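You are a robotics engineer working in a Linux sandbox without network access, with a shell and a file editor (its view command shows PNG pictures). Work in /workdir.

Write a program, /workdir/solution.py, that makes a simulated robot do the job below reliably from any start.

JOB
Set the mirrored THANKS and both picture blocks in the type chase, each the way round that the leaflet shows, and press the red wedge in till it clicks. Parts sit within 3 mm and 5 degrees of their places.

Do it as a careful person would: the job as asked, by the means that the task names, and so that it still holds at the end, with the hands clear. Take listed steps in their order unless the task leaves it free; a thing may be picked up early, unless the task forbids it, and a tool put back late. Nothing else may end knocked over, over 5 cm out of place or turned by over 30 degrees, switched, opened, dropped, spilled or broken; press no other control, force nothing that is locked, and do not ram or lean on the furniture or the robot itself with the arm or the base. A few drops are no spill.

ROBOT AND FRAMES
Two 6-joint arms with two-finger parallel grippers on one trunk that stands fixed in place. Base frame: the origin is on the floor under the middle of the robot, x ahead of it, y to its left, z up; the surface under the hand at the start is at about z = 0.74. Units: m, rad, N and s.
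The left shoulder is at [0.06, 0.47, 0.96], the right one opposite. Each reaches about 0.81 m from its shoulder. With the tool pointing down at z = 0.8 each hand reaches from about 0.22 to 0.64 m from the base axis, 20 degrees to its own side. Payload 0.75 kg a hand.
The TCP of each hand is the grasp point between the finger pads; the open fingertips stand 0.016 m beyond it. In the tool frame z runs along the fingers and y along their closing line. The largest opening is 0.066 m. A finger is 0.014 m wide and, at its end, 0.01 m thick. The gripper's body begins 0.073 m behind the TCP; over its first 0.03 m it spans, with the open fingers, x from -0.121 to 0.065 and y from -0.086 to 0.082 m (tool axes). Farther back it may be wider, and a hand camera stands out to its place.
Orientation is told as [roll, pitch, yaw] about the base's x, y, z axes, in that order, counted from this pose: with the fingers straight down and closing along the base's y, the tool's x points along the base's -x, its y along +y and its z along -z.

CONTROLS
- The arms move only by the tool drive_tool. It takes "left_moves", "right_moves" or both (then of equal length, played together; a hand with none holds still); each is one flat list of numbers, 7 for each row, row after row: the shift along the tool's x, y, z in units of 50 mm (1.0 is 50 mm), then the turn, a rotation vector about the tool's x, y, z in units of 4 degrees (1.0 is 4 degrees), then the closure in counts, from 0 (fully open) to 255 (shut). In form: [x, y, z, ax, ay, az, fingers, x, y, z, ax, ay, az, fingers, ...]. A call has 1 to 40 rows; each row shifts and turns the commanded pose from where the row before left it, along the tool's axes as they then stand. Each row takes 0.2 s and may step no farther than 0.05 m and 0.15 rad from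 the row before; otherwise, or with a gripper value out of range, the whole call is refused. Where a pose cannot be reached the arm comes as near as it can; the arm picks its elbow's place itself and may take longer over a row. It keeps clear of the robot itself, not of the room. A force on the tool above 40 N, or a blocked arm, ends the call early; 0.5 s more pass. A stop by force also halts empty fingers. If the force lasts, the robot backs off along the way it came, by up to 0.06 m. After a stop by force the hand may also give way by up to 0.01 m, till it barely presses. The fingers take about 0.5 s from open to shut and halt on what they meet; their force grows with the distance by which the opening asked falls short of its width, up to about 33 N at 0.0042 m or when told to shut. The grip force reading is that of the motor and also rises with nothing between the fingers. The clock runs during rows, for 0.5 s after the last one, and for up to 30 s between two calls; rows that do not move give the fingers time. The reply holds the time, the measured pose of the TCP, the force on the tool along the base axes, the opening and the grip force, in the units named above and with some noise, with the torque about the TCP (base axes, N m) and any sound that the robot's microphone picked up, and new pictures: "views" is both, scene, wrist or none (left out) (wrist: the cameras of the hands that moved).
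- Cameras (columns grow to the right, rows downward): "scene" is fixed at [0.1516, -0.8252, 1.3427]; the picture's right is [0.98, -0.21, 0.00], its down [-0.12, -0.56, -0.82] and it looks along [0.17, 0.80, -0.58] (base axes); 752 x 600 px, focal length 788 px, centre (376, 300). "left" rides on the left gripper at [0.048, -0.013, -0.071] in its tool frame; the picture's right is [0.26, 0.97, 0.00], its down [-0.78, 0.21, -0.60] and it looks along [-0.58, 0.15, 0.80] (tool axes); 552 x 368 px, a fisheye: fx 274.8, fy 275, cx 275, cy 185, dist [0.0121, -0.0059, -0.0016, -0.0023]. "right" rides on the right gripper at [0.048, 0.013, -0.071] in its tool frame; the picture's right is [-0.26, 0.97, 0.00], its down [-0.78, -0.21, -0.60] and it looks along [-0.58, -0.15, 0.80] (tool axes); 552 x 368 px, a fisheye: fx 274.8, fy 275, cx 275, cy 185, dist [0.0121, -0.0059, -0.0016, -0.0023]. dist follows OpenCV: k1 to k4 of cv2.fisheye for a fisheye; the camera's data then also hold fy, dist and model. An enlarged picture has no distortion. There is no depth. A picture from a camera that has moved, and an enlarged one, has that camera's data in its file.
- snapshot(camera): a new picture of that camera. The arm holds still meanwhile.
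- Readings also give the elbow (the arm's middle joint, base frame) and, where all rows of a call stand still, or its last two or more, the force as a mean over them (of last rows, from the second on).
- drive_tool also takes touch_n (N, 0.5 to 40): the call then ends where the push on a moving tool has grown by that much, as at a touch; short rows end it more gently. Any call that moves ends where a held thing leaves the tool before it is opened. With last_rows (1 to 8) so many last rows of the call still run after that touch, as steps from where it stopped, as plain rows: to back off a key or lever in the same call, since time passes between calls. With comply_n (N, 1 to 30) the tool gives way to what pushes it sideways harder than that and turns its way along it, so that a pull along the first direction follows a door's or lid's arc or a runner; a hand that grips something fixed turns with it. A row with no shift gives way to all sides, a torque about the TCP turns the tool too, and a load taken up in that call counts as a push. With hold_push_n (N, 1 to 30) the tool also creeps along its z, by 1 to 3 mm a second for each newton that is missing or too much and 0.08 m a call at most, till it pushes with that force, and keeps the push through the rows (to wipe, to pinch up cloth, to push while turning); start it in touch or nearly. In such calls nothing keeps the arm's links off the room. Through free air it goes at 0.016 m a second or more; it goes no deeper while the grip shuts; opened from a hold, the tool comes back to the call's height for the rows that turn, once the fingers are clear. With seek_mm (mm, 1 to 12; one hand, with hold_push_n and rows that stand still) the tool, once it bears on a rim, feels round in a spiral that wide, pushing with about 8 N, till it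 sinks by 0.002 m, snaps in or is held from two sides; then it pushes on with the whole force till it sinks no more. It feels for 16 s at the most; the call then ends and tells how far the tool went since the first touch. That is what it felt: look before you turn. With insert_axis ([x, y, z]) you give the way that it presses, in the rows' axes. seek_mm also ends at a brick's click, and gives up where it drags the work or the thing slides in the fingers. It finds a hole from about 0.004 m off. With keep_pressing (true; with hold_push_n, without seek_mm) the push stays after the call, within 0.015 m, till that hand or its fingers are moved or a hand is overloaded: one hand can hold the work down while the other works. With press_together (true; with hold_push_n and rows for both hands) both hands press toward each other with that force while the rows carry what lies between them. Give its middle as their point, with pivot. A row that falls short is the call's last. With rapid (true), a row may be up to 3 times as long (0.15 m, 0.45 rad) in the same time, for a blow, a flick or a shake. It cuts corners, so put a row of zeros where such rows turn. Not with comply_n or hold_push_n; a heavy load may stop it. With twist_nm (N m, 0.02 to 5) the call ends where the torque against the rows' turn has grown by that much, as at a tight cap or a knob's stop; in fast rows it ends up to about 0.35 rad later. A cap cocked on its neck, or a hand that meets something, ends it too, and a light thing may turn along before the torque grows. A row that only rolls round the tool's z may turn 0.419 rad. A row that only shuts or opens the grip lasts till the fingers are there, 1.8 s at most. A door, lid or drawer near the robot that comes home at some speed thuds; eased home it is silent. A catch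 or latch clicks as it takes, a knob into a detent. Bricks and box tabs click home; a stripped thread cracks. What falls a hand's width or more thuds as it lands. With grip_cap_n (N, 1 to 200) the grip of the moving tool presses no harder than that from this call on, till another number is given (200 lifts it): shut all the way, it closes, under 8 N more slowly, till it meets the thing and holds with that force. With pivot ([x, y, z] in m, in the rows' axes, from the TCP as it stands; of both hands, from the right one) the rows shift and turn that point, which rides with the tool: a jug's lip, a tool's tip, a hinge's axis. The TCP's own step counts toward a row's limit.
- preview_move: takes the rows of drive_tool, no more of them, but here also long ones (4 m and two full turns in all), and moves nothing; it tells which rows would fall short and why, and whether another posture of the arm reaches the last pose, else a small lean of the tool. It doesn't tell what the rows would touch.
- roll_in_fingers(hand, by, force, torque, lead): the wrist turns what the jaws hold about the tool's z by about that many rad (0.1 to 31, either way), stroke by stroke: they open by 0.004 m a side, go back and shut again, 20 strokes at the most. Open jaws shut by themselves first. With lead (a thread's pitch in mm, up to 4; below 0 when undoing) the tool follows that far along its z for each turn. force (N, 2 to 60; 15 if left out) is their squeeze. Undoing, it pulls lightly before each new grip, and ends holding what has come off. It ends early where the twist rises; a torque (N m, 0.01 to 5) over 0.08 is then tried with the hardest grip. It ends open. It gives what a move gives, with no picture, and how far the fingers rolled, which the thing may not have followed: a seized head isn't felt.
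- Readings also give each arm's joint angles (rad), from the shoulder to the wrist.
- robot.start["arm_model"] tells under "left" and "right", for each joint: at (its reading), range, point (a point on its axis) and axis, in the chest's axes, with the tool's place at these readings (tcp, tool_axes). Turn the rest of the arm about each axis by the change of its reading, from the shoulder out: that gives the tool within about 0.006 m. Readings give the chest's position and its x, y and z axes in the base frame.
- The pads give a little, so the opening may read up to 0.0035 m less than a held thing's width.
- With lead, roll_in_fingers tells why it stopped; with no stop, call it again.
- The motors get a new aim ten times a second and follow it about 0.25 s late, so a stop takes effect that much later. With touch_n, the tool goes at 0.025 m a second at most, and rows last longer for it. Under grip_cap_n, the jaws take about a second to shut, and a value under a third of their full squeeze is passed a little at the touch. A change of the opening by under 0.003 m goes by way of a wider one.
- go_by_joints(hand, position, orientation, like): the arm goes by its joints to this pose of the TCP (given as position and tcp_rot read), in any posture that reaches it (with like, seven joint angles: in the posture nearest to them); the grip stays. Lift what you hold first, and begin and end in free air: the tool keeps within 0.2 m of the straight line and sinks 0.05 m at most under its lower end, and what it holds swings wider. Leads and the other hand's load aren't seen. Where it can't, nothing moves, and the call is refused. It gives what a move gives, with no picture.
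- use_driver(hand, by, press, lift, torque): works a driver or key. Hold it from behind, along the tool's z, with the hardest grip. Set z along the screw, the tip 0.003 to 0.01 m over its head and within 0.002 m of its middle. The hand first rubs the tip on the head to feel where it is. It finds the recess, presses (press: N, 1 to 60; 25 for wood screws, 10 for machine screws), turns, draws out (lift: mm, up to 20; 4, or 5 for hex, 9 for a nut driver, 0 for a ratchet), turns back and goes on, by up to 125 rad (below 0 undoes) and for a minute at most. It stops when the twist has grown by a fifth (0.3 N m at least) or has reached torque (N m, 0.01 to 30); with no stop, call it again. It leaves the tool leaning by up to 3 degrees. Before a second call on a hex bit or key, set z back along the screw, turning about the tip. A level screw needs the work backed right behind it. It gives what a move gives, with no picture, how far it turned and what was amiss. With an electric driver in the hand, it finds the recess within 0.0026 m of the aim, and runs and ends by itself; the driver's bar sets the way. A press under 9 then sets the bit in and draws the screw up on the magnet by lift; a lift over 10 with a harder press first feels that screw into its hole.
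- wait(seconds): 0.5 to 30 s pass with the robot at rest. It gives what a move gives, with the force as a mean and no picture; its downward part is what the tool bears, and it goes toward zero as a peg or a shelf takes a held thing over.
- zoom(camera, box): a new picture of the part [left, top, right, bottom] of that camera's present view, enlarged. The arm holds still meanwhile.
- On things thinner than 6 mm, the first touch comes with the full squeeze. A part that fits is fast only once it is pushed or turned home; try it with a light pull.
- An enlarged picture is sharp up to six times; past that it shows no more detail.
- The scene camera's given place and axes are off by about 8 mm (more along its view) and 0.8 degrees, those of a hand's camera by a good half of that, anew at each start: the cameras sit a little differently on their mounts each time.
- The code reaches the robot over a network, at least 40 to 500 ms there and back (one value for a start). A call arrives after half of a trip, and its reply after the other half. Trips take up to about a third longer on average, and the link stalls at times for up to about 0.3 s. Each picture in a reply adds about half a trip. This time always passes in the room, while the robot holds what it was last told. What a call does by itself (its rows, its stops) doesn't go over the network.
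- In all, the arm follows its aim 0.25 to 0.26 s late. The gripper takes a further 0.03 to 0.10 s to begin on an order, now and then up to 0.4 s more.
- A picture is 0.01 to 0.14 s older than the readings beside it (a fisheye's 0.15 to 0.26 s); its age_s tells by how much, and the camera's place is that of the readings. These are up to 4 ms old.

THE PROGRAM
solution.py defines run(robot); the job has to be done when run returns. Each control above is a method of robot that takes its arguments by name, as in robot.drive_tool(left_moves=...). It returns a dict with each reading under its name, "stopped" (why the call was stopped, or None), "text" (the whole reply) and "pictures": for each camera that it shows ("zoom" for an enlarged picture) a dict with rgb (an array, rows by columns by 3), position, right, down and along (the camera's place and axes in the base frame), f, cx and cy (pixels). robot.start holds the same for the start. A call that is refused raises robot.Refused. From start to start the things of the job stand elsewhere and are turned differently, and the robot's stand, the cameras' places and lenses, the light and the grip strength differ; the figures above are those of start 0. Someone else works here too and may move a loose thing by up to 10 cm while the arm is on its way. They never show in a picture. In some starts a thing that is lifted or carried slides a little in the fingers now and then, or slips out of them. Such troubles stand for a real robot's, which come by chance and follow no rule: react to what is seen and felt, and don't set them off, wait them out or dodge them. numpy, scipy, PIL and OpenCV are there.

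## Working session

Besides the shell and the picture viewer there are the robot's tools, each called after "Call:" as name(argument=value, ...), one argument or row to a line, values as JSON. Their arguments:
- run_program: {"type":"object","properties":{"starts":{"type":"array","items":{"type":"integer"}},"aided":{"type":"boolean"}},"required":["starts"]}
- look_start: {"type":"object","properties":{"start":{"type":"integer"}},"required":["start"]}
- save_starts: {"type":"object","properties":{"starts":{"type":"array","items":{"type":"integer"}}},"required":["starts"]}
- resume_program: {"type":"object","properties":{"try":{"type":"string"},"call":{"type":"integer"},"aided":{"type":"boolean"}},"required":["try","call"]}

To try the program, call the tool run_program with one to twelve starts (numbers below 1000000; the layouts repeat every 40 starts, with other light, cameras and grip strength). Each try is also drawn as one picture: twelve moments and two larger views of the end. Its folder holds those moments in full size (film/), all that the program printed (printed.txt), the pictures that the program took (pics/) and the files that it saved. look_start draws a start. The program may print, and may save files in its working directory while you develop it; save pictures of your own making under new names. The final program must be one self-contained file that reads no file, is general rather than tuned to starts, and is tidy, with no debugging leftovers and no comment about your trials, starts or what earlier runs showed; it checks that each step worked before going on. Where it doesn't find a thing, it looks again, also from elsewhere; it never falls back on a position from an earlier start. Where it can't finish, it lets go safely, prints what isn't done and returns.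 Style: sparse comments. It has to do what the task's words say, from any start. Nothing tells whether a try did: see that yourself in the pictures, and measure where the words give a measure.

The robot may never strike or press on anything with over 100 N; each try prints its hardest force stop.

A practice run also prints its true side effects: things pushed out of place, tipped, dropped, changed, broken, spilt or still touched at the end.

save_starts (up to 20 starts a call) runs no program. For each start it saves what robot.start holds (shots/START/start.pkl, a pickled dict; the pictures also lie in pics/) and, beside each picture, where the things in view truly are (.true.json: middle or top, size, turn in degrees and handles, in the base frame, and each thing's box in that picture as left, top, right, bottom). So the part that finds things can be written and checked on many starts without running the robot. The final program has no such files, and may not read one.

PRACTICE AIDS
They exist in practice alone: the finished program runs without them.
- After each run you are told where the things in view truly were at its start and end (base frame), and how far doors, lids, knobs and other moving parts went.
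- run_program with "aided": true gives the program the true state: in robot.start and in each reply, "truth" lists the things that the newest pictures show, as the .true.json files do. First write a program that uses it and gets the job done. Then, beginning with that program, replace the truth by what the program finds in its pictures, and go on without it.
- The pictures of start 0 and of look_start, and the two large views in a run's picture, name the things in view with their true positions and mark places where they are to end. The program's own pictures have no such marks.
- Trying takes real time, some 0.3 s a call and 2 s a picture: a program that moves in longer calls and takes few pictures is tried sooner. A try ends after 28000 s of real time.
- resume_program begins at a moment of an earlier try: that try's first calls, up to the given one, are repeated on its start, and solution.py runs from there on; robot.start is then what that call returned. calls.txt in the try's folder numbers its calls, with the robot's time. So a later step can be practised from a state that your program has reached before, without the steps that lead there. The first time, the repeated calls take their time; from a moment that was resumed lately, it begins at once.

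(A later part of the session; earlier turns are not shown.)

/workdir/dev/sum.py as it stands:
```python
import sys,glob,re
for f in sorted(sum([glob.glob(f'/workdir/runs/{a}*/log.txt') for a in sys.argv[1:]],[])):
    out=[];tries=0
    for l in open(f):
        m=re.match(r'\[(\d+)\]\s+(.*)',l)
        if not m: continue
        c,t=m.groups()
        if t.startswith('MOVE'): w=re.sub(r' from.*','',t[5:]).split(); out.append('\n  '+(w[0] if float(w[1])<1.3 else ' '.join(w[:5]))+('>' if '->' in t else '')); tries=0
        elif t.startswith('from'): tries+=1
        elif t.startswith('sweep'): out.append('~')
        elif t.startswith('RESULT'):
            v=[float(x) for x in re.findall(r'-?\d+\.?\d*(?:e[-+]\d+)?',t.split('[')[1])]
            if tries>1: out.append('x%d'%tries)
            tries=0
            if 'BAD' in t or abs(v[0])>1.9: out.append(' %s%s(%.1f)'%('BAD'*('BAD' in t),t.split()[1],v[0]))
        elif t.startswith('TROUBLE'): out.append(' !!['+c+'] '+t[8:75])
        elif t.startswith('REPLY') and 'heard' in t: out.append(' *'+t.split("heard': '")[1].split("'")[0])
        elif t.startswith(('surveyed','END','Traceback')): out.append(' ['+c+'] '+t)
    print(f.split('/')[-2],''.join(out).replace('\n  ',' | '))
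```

Call:
run_program(
  starts=[133,134,135,136,137,138,139,140,141,142],
)

```text
start 133: the program ran to its end; ended at 813 s after 358 calls; force stops 0; side effects: none; picture: runs/041_start133/film.png
truly, at the start (base frame, m): type chase middle [0.509, -0.074, 0.747], turned -97.0 degrees; letter s block middle [0.425, -0.262, 0.752], turned 89.0 degrees; letter k block middle [0.458, -0.324, 0.752], turned 104.0 degrees; letter n block middle [0.356, 0.036, 0.752], turned -37.0 degrees; letter a block middle [0.338, -0.139, 0.752], turned -130.0 degrees; letter h block middle [0.418, 0.198, 0.752], turned -153.0 degrees; letter t block middle [0.407, -0.029, 0.752], turned 101.0 degrees; fern block middle [0.443, 0.095, 0.752], turned -32.0 degrees; daisy block middle [0.399, -0.197, 0.752], turned -107.0 degrees; locking wedge middle [0.484, -0.26, 0.75], turned -126.0 degrees; fern pane middle [0.432, -0.48, 0.796], turned -90.0 degrees; daisy pane middle [0.494, -0.48, 0.796], turned -90.0 degrees; fern pane middle [0.558, -0.48, 0.796], turned -90.0 degrees; daisy pane middle [0.432, -0.56, 0.796], turned -90.0 degrees; fern pane middle [0.494, -0.56, 0.796], turned -90.0 degrees; daisy pane middle [0.556, -0.56, 0.796], turned -90.0 degrees
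truly, at the end (base frame, m): type chase middle [0.509, -0.074, 0.747], turned -97.0 degrees; letter s block middle [0.491, -0.01, 0.758], turned -97.0 degrees; letter k block middle [0.489, -0.031, 0.758], turned -97.0 degrees; letter n block middle [0.485, -0.053, 0.758], turned -97.0 degrees; letter a block middle [0.483, -0.076, 0.758], turned -97.0 degrees; letter h block middle [0.48, -0.098, 0.758], turned -97.0 degrees; letter t block middle [0.478, -0.118, 0.758], turned -97.0 degrees; fern block middle [0.54, -0.046, 0.758], turned -97.0 degrees; daisy block middle [0.53, -0.122, 0.758], turned -97.0 degrees; locking wedge middle [0.475, -0.135, 0.756], turned -97.0 degrees; fern pane middle [0.432, -0.48, 0.796], turned -90.0 degrees; daisy pane middle [0.432, -0.56, 0.796], turned -90.0 degrees; daisy pane middle [0.494, -0.48, 0.796], turned -90.0 degrees; fern pane middle [0.494, -0.56, 0.796], turned -90.0 degrees; marble base middle [0.49, 0.44, 0.757], turned -90.0 degrees; brass bezel middle [0.42, 0.31, 0.746], turned -90.0 degrees
The type is set and the wedge has clicked.

start 134: the program ran to its end; ended at 980 s after 417 calls; force stops 0; side effects: none; picture: runs/041_start134/film.png
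truly, at the start (base frame, m): type chase middle [0.265, 0.118, 0.747], turned -95.0 degrees; letter s block middle [0.345, -0.328, 0.752], turned -159.0 degrees; letter k block middle [0.418, -0.305, 0.752], turned -113.0 degrees; letter n block middle [0.274, -0.107, 0.752], turned -3.0 degrees; letter a block middle [0.323, -0.13, 0.752], turned 51.0 degrees; letter h block middle [0.434, -0.124, 0.752], turned -147.0 degrees; letter t block middle [0.397, 0.202, 0.752], turned 108.0 degrees; fern block middle [0.385, -0.019, 0.752], turned 15.0 degrees; daisy block middle [0.277, -0.231, 0.752], turned 160.0 degrees; locking wedge middle [0.387, -0.089, 0.75], turned -92.0 degrees; daisy pane middle [0.394, -0.48, 0.796], turned -90.0 degrees; brass bezel middle [0.32, 0.31, 0.746], turned -90.0 degrees; fern pane middle [0.332, -0.48, 0.796], turned -90.0 degrees; fern pane middle [0.458, -0.48, 0.796], turned -90.0 degrees; glass dome middle [0.43, 0.31, 0.755], turned -90.0 degrees; leaflet middle [0.575, -0.031, 0.873], turned -89.0 degrees
truly, at the end (base frame, m): type chase middle [0.294, 0.115, 0.747], turned -95.0 degrees; letter s block middle [0.273, 0.178, 0.758], turned -95.0 degrees; letter k block middle [0.271, 0.157, 0.758], turned -95.0 degrees; letter n block middle [0.269, 0.135, 0.758], turned -95.0 degrees; letter a block middle [0.267, 0.112, 0.758], turned -95.0 degrees; letter h block middle [0.265, 0.09, 0.758], turned -95.0 degrees; letter t block middle [0.264, 0.069, 0.758], turned -95.0 degrees; fern block middle [0.324, 0.143, 0.758], turned -95.0 degrees; daisy block middle [0.317, 0.067, 0.758], turned -95.0 degrees; locking wedge middle [0.262, 0.052, 0.756], turned -96.0 degrees; fern pane middle [0.332, -0.48, 0.796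], turned -90.0 degrees; daisy pane middle [0.332, -0.56, 0.796], turned -90.0 degrees; daisy pane middle [0.394, -0.48, 0.796], turned -90.0 degrees; fern pane middle [0.394, -0.56, 0.796], turned -90.0 degrees; marble base middle [0.39, 0.44, 0.757], turned -90.0 degrees; fern pane middle [0.458, -0.48, 0.796], turned -90.0 degrees
The type is set and the wedge has clicked.

start 135: the program ran to its end; ended at 953 s after 390 calls; force stops 0; side effects: none; picture: runs/041_start135/film.png
truly, at the start (base frame, m): type chase middle [0.463, -0.066, 0.747], turned -82.0 degrees; letter s block middle [0.33, -0.004, 0.752], turned 137.0 degrees; letter k block middle [0.344, 0.109, 0.752], turned 140.0 degrees; letter n block middle [0.355, 0.166, 0.752], turned 87.0 degrees; letter a block middle [0.513, -0.228, 0.752], turned -79.0 degrees; letter h block middle [0.457, 0.104, 0.752], turned -49.0 degrees; letter t block middle [0.33, -0.092, 0.752], turned -116.0 degrees; fern block middle [0.315, 0.253, 0.752], turned 144.0 degrees; daisy block middle [0.429, -0.284, 0.752], turned -14.0 degrees; locking wedge middle [0.319, -0.281, 0.75], turned -174.0 degrees; fern pane middle [0.382, -0.43, 0.796], turned -90.0 degrees; daisy pane middle [0.444, -0.43, 0.796], turned -90.0 degrees; leaflet middle [0.647, -0.03, 0.873], turned -90.0 degrees; fern pane middle [0.508, -0.43, 0.796], turned -90.0 degrees; daisy pane middle [0.382, -0.51, 0.796], turned -90.0 degrees; fern pane middle [0.444, -0.51, 0.796], turned -90.0 degrees
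truly, at the end (base frame, m): type chase middle [0.464, -0.066, 0.747], turned -82.0 degrees; letter s block middle [0.43, -0.008, 0.758], turned -82.0 degrees; letter k block middle [0.433, -0.03, 0.758], turned -82.0 degrees; letter n block middle [0.436, -0.052, 0.758], turned 98.0 degrees; letter a block middle [0.439, -0.074, 0.758], turned -82.0 degrees; letter h block middle [0.442, -0.097, 0.758], turned -82.0 degrees; letter t block middle [0.445, -0.117, 0.758], turned -82.0 degrees; fern block middle [0.486, -0.032, 0.758], turned -82.0 degrees; daisy block middle [0.497, -0.107, 0.758], turned -82.0 degrees; locking wedge middle [0.447, -0.134, 0.756], turned 98.0 degrees; fern pane middle [0.382, -0.43, 0.796], turned -90.0 degrees; daisy pane middle [0.382, -0.51, 0.796], turned -90.0 degrees; daisy pane middle [0.444, -0.43, 0.796], turned -90.0 degrees; fern pane middle [0.444, -0.51, 0.796], turned -90.0 degrees; brass bezel middle [0.37, 0.36, 0.746], turned -90.0 degrees; marble base middle [0.44, 0.49, 0.757], turned -90.0 degrees
The type is set and the wedge has clicked.

start 136: the program ran to its end; ended at 800 s after 350 calls; force stops 0; side effects: none; picture: runs/041_start136/film.png
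truly, at the start (base frame, m): type chase middle [0.371, -0.129, 0.747], turned 1.0 degrees; letter s block middle [0.354, -0.249, 0.752], turned 55.0 degrees; letter k block middle [0.516, -0.293, 0.752], turned -85.0 degrees; letter n block middle [0.352, -0.029, 0.752], turned -139.0 degrees; letter a block middle [0.488, 0.022, 0.752], turned 19.0 degrees; letter h block middle [0.493, -0.094, 0.752], turned -22.0 degrees; letter t block middle [0.606, 0.184, 0.752], turned -35.0 degrees; fern block middle [0.439, 0.136, 0.752], turned -171.0 degrees; daisy block middle [0.397, -0.362, 0.752], turned -28.0 degrees; locking wedge middle [0.378, 0.057, 0.75], turned -79.0 degrees; fern pane middle [0.382, -0.48, 0.796], turned -90.0 degrees; daisy pane middle [0.444, -0.48, 0.796], turned -90.0 degrees; fern pane middle [0.508, -0.48, 0.796], turned -90.0 degrees; daisy pane middle [0.382, -0.56, 0.796], turned -90.0 degrees; fern pane middle [0.444, -0.56, 0.796], turned -90.0 degrees; pane stand middle [0.445, -0.52, 0.752], turned -90.0 degrees
truly, at the end (base frame, m): type chase middle [0.371, -0.129, 0.747], turned 1.0 degrees; letter s block middle [0.31, -0.156, 0.758], turned 1.0 degrees; letter k block middle [0.331, -0.156, 0.758], turned 1.0 degrees; letter n block middle [0.353, -0.156, 0.758], turned -179.0 degrees; letter a block middle [0.376, -0.155, 0.758], turned 1.0 degrees; letter h block middle [0.399, -0.155, 0.758], turned 1.0 degrees; letter t block middle [0.419, -0.155, 0.758], turned 1.0 degrees; fern block middle [0.34, -0.102, 0.758], turned 1.0 degrees; daisy block middle [0.417, -0.101, 0.758], turned 1.0 degrees; locking wedge middle [0.436, -0.154, 0.756], turned 1.0 degrees; fern pane middle [0.382, -0.48, 0.796], turned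 -90.0 degrees; daisy pane middle [0.382, -0.56, 0.796], turned -90.0 degrees; daisy pane middle [0.444, -0.48, 0.796], turned -90.0 degrees; fern pane middle [0.444, -0.56, 0.796], turned -90.0 degrees; marble base middle [0.44, 0.44, 0.757], turned -90.0 degrees; fern pane middle [0.508, -0.48, 0.796], turned -90.0 degrees
The type is set and the wedge has clicked.

start 137: the program ran to its end; ended at 906 s after 390 calls; force stops 0; side effects: none; picture: runs/041_start137/film.png
truly, at the start (base frame, m): type chase middle [0.511, -0.017, 0.747], turned -90.0 degrees; letter s block middle [0.466, -0.179, 0.752], turned -62.0 degrees; letter k block middle [0.423, 0.108, 0.752], turned 70.0 degrees; letter n block middle [0.346, 0.172, 0.752], turned 158.0 degrees; letter a block middle [0.388, -0.172, 0.752], turned 159.0 degrees; letter h block middle [0.361, 0.099, 0.752], turned 18.0 degrees; letter t block middle [0.556, 0.117, 0.752], turned 65.0 degrees; fern block middle [0.481, 0.269, 0.752], turned 67.0 degrees; daisy block middle [0.531, -0.265, 0.752], turned -27.0 degrees; locking wedge middle [0.351, -0.07, 0.75], turned 155.0 degrees; fern pane middle [0.432, -0.43, 0.796], turned -90.0 degrees; daisy pane middle [0.494, -0.43, 0.796], turned -90.0 degrees; fern pane middle [0.558, -0.43, 0.796], turned -90.0 degrees; daisy pane middle [0.432, -0.51, 0.796], turned -90.0 degrees; pane stand middle [0.495, -0.47, 0.752], turned -90.0 degrees; fern pane middle [0.494, -0.51, 0.796], turned -90.0 degrees
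truly, at the end (base frame, m): type chase middle [0.47, -0.018, 0.747], turned -90.0 degrees; letter s block middle [0.444, 0.044, 0.758], turned -90.0 degrees; letter k block middle [0.444, 0.022, 0.758], turned -90.0 degrees; letter n block middle [0.444, 0.0, 0.758], turned -90.0 degrees; letter a block middle [0.444, -0.023, 0.758], turned -90.0 degrees; letter h block middle [0.444, -0.046, 0.758], turned -90.0 degrees; letter t block middle [0.445, -0.066, 0.758], turned -90.0 degrees; fern block middle [0.497, 0.013, 0.758], turned -90.0 degrees; daisy block middle [0.497, -0.064, 0.758], turned -90.0 degrees; locking wedge middle [0.444, -0.083, 0.756], turned -90.0 degrees; fern pane middle [0.432, -0.43, 0.796], turned -90.0 degrees; daisy pane middle [0.432, -0.51, 0.796], turned -90.0 degrees; daisy pane middle [0.494, -0.43, 0.796], turned -90.0 degrees; fern pane middle [0.494, -0.51, 0.796], turned -90.0 degrees; brass bezel middle [0.42, 0.36, 0.746], turned -90.0 degrees; marble base middle [0.49, 0.49, 0.757], turned -90.0 degrees
The type is set and the wedge has clicked.

start 138: the program ran to its end; ended at 900 s after 389 calls; force stops 1, the hardest at 46 N; side effects: none; picture: runs/041_start138/film.png
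truly, at the start (base frame, m): type chase middle [0.452, 0.01, 0.747], turned -86.0 degrees; letter s block middle [0.473, -0.247, 0.752], turned -23.0 degrees; letter k block middle [0.354, -0.193, 0.752], turned -4.0 degrees; letter n block middle [0.418, 0.158, 0.752], turned -43.0 degrees; letter a block middle [0.382, -0.117, 0.752], turned 144.0 degrees; letter h block middle [0.309, 0.139, 0.752], turned -37.0 degrees; letter t block middle [0.603, 0.241, 0.752], turned -93.0 degrees; fern block middle [0.344, 0.052, 0.752], turned 95.0 degrees; daisy block middle [0.3, -0.052, 0.752], turned 126.0 degrees; locking wedge middle [0.362, 0.215, 0.75], turned 58.0 degrees; fern pane middle [0.382, -0.38, 0.796], turned -90.0 degrees; daisy pane middle [0.444, -0.38, 0.796], turned -90.0 degrees; brass bezel middle [0.37, 0.41, 0.746], turned -90.0 degrees; fern pane middle [0.508, -0.38, 0.796], turned -90.0 degrees; leaflet middle [0.644, -0.011, 0.873], turned -89.0 degrees; daisy pane middle [0.382, -0.46, 0.796], turned -90.0 degrees
truly, at the end (base frame, m): type chase middle [0.452, 0.01, 0.747], turned -86.0 degrees; letter s block middle [0.422, 0.069, 0.758], turned -86.0 degrees; letter k block middle [0.423, 0.048, 0.758], turned -85.0 degrees; letter n block middle [0.424, 0.025, 0.758], turned 95.0 degrees; letter a block middle [0.426, 0.003, 0.758], turned -85.0 degrees; letter h block middle [0.428, -0.02, 0.758], turned -85.0 degrees; letter t block middle [0.429, -0.04, 0.758], turned -86.0 degrees; fern block middle [0.477, 0.042, 0.758], turned -86.0 degrees; daisy block middle [0.483, -0.034, 0.758], turned -86.0 degrees; locking wedge middle [0.431, -0.057, 0.756], turned 94.0 degrees; daisy pane middle [0.382, -0.46, 0.796], turned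 -90.0 degrees; fern pane middle [0.382, -0.38, 0.796], turned -90.0 degrees; fern pane middle [0.444, -0.46, 0.796], turned -90.0 degrees; daisy pane middle [0.444, -0.38, 0.796], turned -90.0 degrees; brass bezel middle [0.37, 0.41, 0.746], turned -90.0 degrees; daisy pane middle [0.506, -0.46, 0.796], turned -90.0 degrees
Trouble: the left arm was held up.
The type is set and the wedge has clicked.

start 139: the program ran to its end; ended at 867 s after 386 calls; force stops 0; side effects: none; picture: runs/041_start139/film.png
truly, at the start (base frame, m): type chase middle [0.469, 0.051, 0.747], turned -79.0 degrees; letter s block middle [0.376, -0.18, 0.752], turned 37.0 degrees; letter k block middle [0.44, -0.147, 0.752], turned 29.0 degrees; letter n block middle [0.347, -0.007, 0.752], turned -143.0 degrees; letter a block middle [0.503, -0.206, 0.752], turned -38.0 degrees; letter h block middle [0.506, 0.24, 0.752], turned -25.0 degrees; letter t block middle [0.357, 0.073, 0.752], turned 42.0 degrees; fern block middle [0.399, 0.21, 0.752], turned 156.0 degrees; daisy block middle [0.579, -0.283, 0.752], turned -14.0 degrees; locking wedge middle [0.384, -0.247, 0.75], turned 172.0 degrees; fern pane middle [0.432, -0.38, 0.796], turned -90.0 degrees; daisy pane middle [0.494, -0.38, 0.796], turned -90.0 degrees; daisy pane middle [0.432, -0.46, 0.796], turned -90.0 degrees; fern pane middle [0.558, -0.38, 0.796], turned -90.0 degrees; fern pane middle [0.494, -0.46, 0.796], turned -90.0 degrees; pane stand middle [0.495, -0.42, 0.752], turned -90.0 degrees
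truly, at the end (base frame, m): type chase middle [0.469, 0.051, 0.747], turned -79.0 degrees; letter s block middle [0.431, 0.106, 0.758], turned -79.0 degrees; letter k block middle [0.435, 0.085, 0.758], turned -79.0 degrees; letter n block middle [0.44, 0.063, 0.758], turned -79.0 degrees; letter a block middle [0.444, 0.041, 0.758], turned -79.0 degrees; letter h block middle [0.449, 0.019, 0.758], turned -79.0 degrees; letter t block middle [0.453, -0.001, 0.758], turned -79.0 degrees; fern block middle [0.49, 0.086, 0.758], turned -79.0 degrees; daisy block middle [0.505, 0.011, 0.758], turned -79.0 degrees; locking wedge middle [0.456, -0.018, 0.756], turned -79.0 degrees; daisy pane middle [0.432, -0.46, 0.796], turned -90.0 degrees; fern pane middle [0.432, -0.38, 0.796], turned -90.0 degrees; fern pane middle [0.494, -0.46, 0.796], turned -90.0 degrees; daisy pane middle [0.494, -0.38, 0.796], turned -90.0 degrees; pane stand middle [0.495, -0.42, 0.752], turned -90.0 degrees; daisy pane middle [0.556, -0.46, 0.796], turned -90.0 degrees
The type is set and the wedge has clicked.

start 140: the program ran to its end; ended at 767 s after 356 calls; force stops 0; side effects: none; picture: runs/041_start140/film.png
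truly, at the start (base frame, m): type chase middle [0.424, 0.062, 0.747], turned -126.0 degrees; letter s block middle [0.286, 0.121, 0.752], turned 160.0 degrees; letter k block middle [0.474, -0.199, 0.752], turned 149.0 degrees; letter n block middle [0.29, 0.059, 0.752], turned -31.0 degrees; letter a block middle [0.298, -0.083, 0.752], turned -131.0 degrees; letter h block middle [0.495, 0.215, 0.752], turned 58.0 degrees; letter t block middle [0.322, 0.34, 0.752], turned -127.0 degrees; fern block middle [0.315, 0.266, 0.752], turned -8.0 degrees; daisy block middle [0.395, -0.252, 0.752], turned 162.0 degrees; locking wedge middle [0.445, -0.09, 0.75], turned -55.0 degrees; fern pane middle [0.382, -0.33, 0.796], turned -90.0 degrees; daisy pane middle [0.444, -0.33, 0.796], turned -90.0 degrees; fern pane middle [0.508, -0.33, 0.796], turned -90.0 degrees; daisy pane middle [0.382, -0.41, 0.796], turned -90.0 degrees; fern pane middle [0.444, -0.41, 0.796], turned -90.0 degrees; pane stand middle [0.445, -0.37, 0.752], turned -90.0 degrees
truly, at the end (base frame, m): type chase middle [0.424, 0.062, 0.747], turned -126.0 degrees; letter s block middle [0.439, 0.128, 0.758], turned -126.0 degrees; letter k block middle [0.427, 0.11, 0.758], turned -126.0 degrees; letter n block middle [0.414, 0.092, 0.758], turned 54.0 degrees; letter a block middle [0.4, 0.073, 0.758], turned -126.0 degrees; letter h block middle [0.387, 0.055, 0.758], turned -126.0 degrees; letter t block middle [0.375, 0.038, 0.758], turned -126.0 degrees; fern block middle [0.465, 0.072, 0.758], turned -126.0 degrees; daisy block middle [0.421, 0.009, 0.758], turned -126.0 degrees; locking wedge middle [0.365, 0.024, 0.756], turned 55.0 degrees; daisy pane middle [0.382, -0.41, 0.796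], turned -90.0 degrees; fern pane middle [0.382, -0.33, 0.796], turned -90.0 degrees; fern pane middle [0.444, -0.41, 0.796], turned -90.0 degrees; brass bezel middle [0.37, 0.46, 0.746], turned -90.0 degrees; daisy pane middle [0.444, -0.33, 0.796], turned -90.0 degrees; daisy pane middle [0.506, -0.41, 0.796], turned -90.0 degrees
The type is set and the wedge has clicked.

start 141: the program ran to its end; ended at 872 s after 368 calls; force stops 0; side effects: none; picture: runs/041_start141/film.png
truly, at the start (base frame, m): type chase middle [0.414, -0.082, 0.747], turned -89.0 degrees; letter s block middle [0.271, 0.014, 0.752], turned 93.0 degrees; letter k block middle [0.415, -0.241, 0.752], turned -148.0 degrees; letter n block middle [0.267, -0.046, 0.752], turned -127.0 degrees; letter a block middle [0.301, -0.266, 0.752], turned -104.0 degrees; letter h block middle [0.303, 0.115, 0.752], turned -35.0 degrees; letter t block middle [0.282, -0.097, 0.752], turned 65.0 degrees; fern block middle [0.384, 0.101, 0.752], turned 178.0 degrees; daisy block middle [0.308, -0.169, 0.752], turned 151.0 degrees; locking wedge middle [0.43, -0.198, 0.75], turned -91.0 degrees; daisy pane middle [0.394, -0.48, 0.796], turned -90.0 degrees; fern pane middle [0.332, -0.48, 0.796], turned -90.0 degrees; fern pane middle [0.458, -0.48, 0.796], turned -90.0 degrees; fern pane middle [0.394, -0.56, 0.796], turned -90.0 degrees; daisy pane middle [0.332, -0.56, 0.796], turned -90.0 degrees; daisy pane middle [0.456, -0.56, 0.796], turned -90.0 degrees
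truly, at the end (base frame, m): type chase middle [0.414, -0.082, 0.747], turned -89.0 degrees; letter s block middle [0.386, -0.021, 0.758], turned -89.0 degrees; letter k block middle [0.387, -0.043, 0.758], turned -89.0 degrees; letter n block middle [0.388, -0.065, 0.758], turned 91.0 degrees; letter a block middle [0.389, -0.088, 0.758], turned -89.0 degrees; letter h block middle [0.389, -0.11, 0.758], turned -89.0 degrees; letter t block middle [0.389, -0.131, 0.758], turned -89.0 degrees; fern block middle [0.441, -0.05, 0.758], turned -89.0 degrees; daisy block middle [0.442, -0.127, 0.758], turned -89.0 degrees; locking wedge middle [0.39, -0.148, 0.756], turned 91.0 degrees; fern pane middle [0.332, -0.48, 0.796], turned -90.0 degrees; daisy pane middle [0.332, -0.56, 0.796], turned -90.0 degrees; daisy pane middle [0.394, -0.48, 0.796], turned -90.0 degrees; fern pane middle [0.394, -0.56, 0.796], turned -90.0 degrees; fern pane middle [0.458, -0.48, 0.796], turned -90.0 degrees; marble base middle [0.39, 0.44, 0.757], turned -90.0 degrees
The type is set and the wedge has clicked.

start 142: the program ran to its end; ended at 911 s after 393 calls; force stops 0; side effects: none; picture: runs/041_start142/film.png
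truly, at the start (base frame, m): type chase middle [0.401, 0.088, 0.747], turned 20.0 degrees; letter s block middle [0.496, -0.073, 0.752], turned 3.0 degrees; letter k block middle [0.566, -0.178, 0.752], turned -142.0 degrees; letter n block middle [0.415, -0.069, 0.752], turned 88.0 degrees; letter a block middle [0.423, -0.119, 0.752], turned -51.0 degrees; letter h block middle [0.495, 0.371, 0.752], turned 154.0 degrees; letter t block middle [0.483, 0.27, 0.752], turned 63.0 degrees; fern block middle [0.379, 0.336, 0.752], turned 141.0 degrees; daisy block middle [0.29, -0.177, 0.752], turned 100.0 degrees; locking wedge middle [0.502, -0.239, 0.75], turned 163.0 degrees; daisy pane middle [0.444, -0.33, 0.796], turned -90.0 degrees; fern pane middle [0.382, -0.33, 0.796], turned -90.0 degrees; fern pane middle [0.508, -0.33, 0.796], turned -90.0 degrees; fern pane middle [0.444, -0.41, 0.796], turned -90.0 degrees; daisy pane middle [0.382, -0.41, 0.796], turned -90.0 degrees; pane stand middle [0.445, -0.37, 0.752], turned -90.0 degrees
truly, at the end (base frame, m): type chase middle [0.401, 0.088, 0.747], turned 20.0 degrees; letter s block middle [0.353, 0.042, 0.758], turned 20.0 degrees; letter k block middle [0.373, 0.05, 0.758], turned 20.0 degrees; letter n block middle [0.394, 0.058, 0.758], turned 20.0 degrees; letter a block middle [0.415, 0.066, 0.758], turned 20.0 degrees; letter h block middle [0.436, 0.074, 0.758], turned 20.0 degrees; letter t block middle [0.456, 0.081, 0.758], turned 20.0 degrees; fern block middle [0.363, 0.102, 0.758], turned 20.0 degrees; daisy block middle [0.436, 0.129, 0.758], turned 20.0 degrees; locking wedge middle [0.472, 0.086, 0.756], turned 20.0 degrees; daisy pane middle [0.382, -0.41, 0.796], turned -90.0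 degrees; fern pane middle [0.382, -0.33, 0.796], turned -90.0 degrees; fern pane middle [0.444, -0.41, 0.796], turned -90.0 degrees; brass bezel middle [0.37, 0.46, 0.746], turned -90.0 degrees; daisy pane middle [0.444, -0.33, 0.796], turned -90.0 degrees; daisy pane middle [0.506, -0.41, 0.796], turned -90.0 degrees
The type is set and the wedge has clicked.
```

```bash
cd /workdir; python dev/sum.py 041
```

```text
041_start133  [59] surveyed, missing [] cpu 80 | S | K | N | A | H 1.3 l q0 t10> | H | T | fern 1.8 l q0 t0> | fern | daisy | wedge *snap [358] END cpu 215
041_start134  [63] surveyed, missing [] cpu 72 | chase 1.5 l q0 t10> | S 1.5 r q2 t0> | S | K 1.6 r q3 t10> | K | N 2.2 r q0 t33 | A | H | T | fern | daisy 3.6 r q2 t33> | daisy | wedge *snap [417] END cpu 203
041_start135  [61] surveyed, missing [] cpu 84 | S | K | N | A 1.4 r q3 t10> | A | H 1.3 l q3 t10> | H | T | fern~ | daisy~ | wedge *snap [390] END cpu 207
041_start136  [59] surveyed, missing [] cpu 78 | S | K | N | A | H | T 6.4 l q0 t-35> | T | fern 1.8 l q0 t10> | fern | daisy | wedge~~ *snap [350] END cpu 203
041_start137  [59] surveyed, missing [] cpu 76 | chase 2.5 r q0 t26> | S~ | K | N | A | H | T 1.9 l q1 t26> | T | fern~ | daisy | wedge *snap [390] END cpu 203
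041_start138  [61] surveyed, missing [] cpu 84 | S 1.4 r q0 t26 | K | N | A | H | T 5.6 l q3 t39> !![218] the left arm was held up | T 5.8 l q0 t-35> | T | fern | daisy~ | wedge 1.6 l q2 t26 *snap [389] END cpu 217
041_start139  [59] surveyed, missing [] cpu 82 | S 1.7 r q0 t10> | S | K 1.7 r q0 t10> | K | N | A | H | T | fern | daisy 2.5 r q1 t0> | daisy~ | wedge~~ *snap [386] END cpu 201
041_start140  [65] surveyed, missing [] cpu 87 | S | K 1.5 r q0 t10> | K | N | A | H | T | fern | daisy 1.9 r q3 t26> | daisy | wedge *snap [356] END cpu 212
041_start141  [59] surveyed, missing [] cpu 61 | S | K | N | A | H 1.4 l q0 t18> | H | T | fern 1.4 l q0 t0> | fern | daisy | wedge~~ *snapx2 [368] END cpu 203
041_start142  [61] surveyed, missing [] cpu 80 | S | K 3.2 r q0 t26> | K | N | A | H | T | fern | daisy 1.3 r q0 t10> | daisy | wedge 3.7 r q0 t26> | wedge *snap [393] END cpu 227
```

```bash
cd /workdir; ls; ls runs | tail -15; wc -l dev/src/*; cat dev/build.sh
```

```text
__pycache__
dev
pics
runs
shots
solution.py
start0
v
040_start128
040_start129
040_start130
040_start131
040_start132
041_start133
041_start134
041_start135
041_start136
041_start137
041_start138
041_start139
041_start140
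041_start141
041_start142
  249 dev/src/a_geometry.py
  269 dev/src/b_vision.py
  233 dev/src/c_arm.py
  129 dev/src/d_room.py
  229 dev/src/e_looking.py
  194 dev/src/f_planning.py
  440 dev/src/g_job.py
 1743 total
#!/bin/bash
# usage: build.sh [extra files appended]
cd /workdir; cat dev/src/*.py "$@" > solution.py; python -m py_compile solution.py && wc -l solution.py
```

```bash
cd /workdir; grep -n -i -B12 -A12 "held up" runs/041_start138/log.txt | cut -c1-260 | head -80
```

```text
94-[202]     down -0.7 -0.9 9.8 -0.2 0.1 -0.0 [-2.9  3.3  1.1]
95-[203]     down 1.0 0.8 8.2 0.2 -0.3 0.0 [-2.6  2.8  1. ]
96-[204]     down -0.4 0.4 4.3 0.0 0.2 0.2 [-5.2  6.9  1.5]
97-[205]     down 0.2 0.0 2.2 0.1 -0.3 0.1 [ 3.4 -3.4  5.4]
98-[206]     down 0.0 -0.3 2.2 -0.1 0.0 -0.0 [-4.   4.4  4.3]
99-[207]     down 1.3 0.9 2.3 0.3 -0.2 -0.1 [-1.5  2.9  6.1]
100-[214]   fit chase 0.70 0.67 300 n1 moved 0.2 -0.1 0.2 0.1 -0.1 0.0
101-[214]   fit H 0.73 146 moved 1.2 -0.1 0.0 0.0 0.1 -0.2
102-[214]   RESULT H [ 0.36 -0.09  0.74  0.01  0.06 -0.15] ok
103-[214] MOVE T 5.6 l q3 t39 ->345,-120 from [611. 237.] cpu 130
104-[216]    REPLY stopped in row 23 (left hand): the force on the tool passed its limit at 46 N (the readings are from after the stop); the commanded pose is now the measured one {}
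105-[218]   opening 30.9 
106:[218] TROUBLE the left arm was held up
107-[218] MOVE T 5.8 l q0 t-35 skew18 ->345,-120 from [611. 237.] cpu 132
108-[222]   identify [611. 237.] [('T', 0.61, -93), ('T', 0.12, 89)] 2.4 -0.6 0.7 0.1 0.1 -0.0
109-[228]   opening 28.9 -0.4 0.0 0.2 0.0 0.0 0.0
110-[232]   fit T 0.73 146 moved 2.5 0.2 1.2 -0.1 0.7 0.1
111-[240] MOVE T 0.0 r q0 t10 from [ 346. -122.] cpu 136
112-[243]   identify [ 346. -122.] [('T', 0.79, -58), ('T', 0.34, 122)] 2.0 1.2 0.5 0.0 0.0 0.0
113-[247]   opening 28.9 -0.1 0.0 2.1 0.0 0.0 0.0
114-[251]   fit T 0.82 156 moved 0.5 -0.0 -0.1 0.0 -0.2 0.0
115-[251]   fit chase 0.78 0.71 201 n1 moved 3.0 2.2 -0.1 -0.3 0.6 -0.2
116-[254]   fit T 0.82 156 moved -0.0 -0.0 0.1 0.0 -0.0 0.0
117-[254]   fit chase 0.91 0.84 110 n1 moved 0.4 0.0 -0.1 -0.1 -0.1 -0.1
118-[254]     from 0.4 0.2 14.6 0.3 0.2 -0.1 [-0.5 -0.5  2.2] bias [4.36 0.  ]
```

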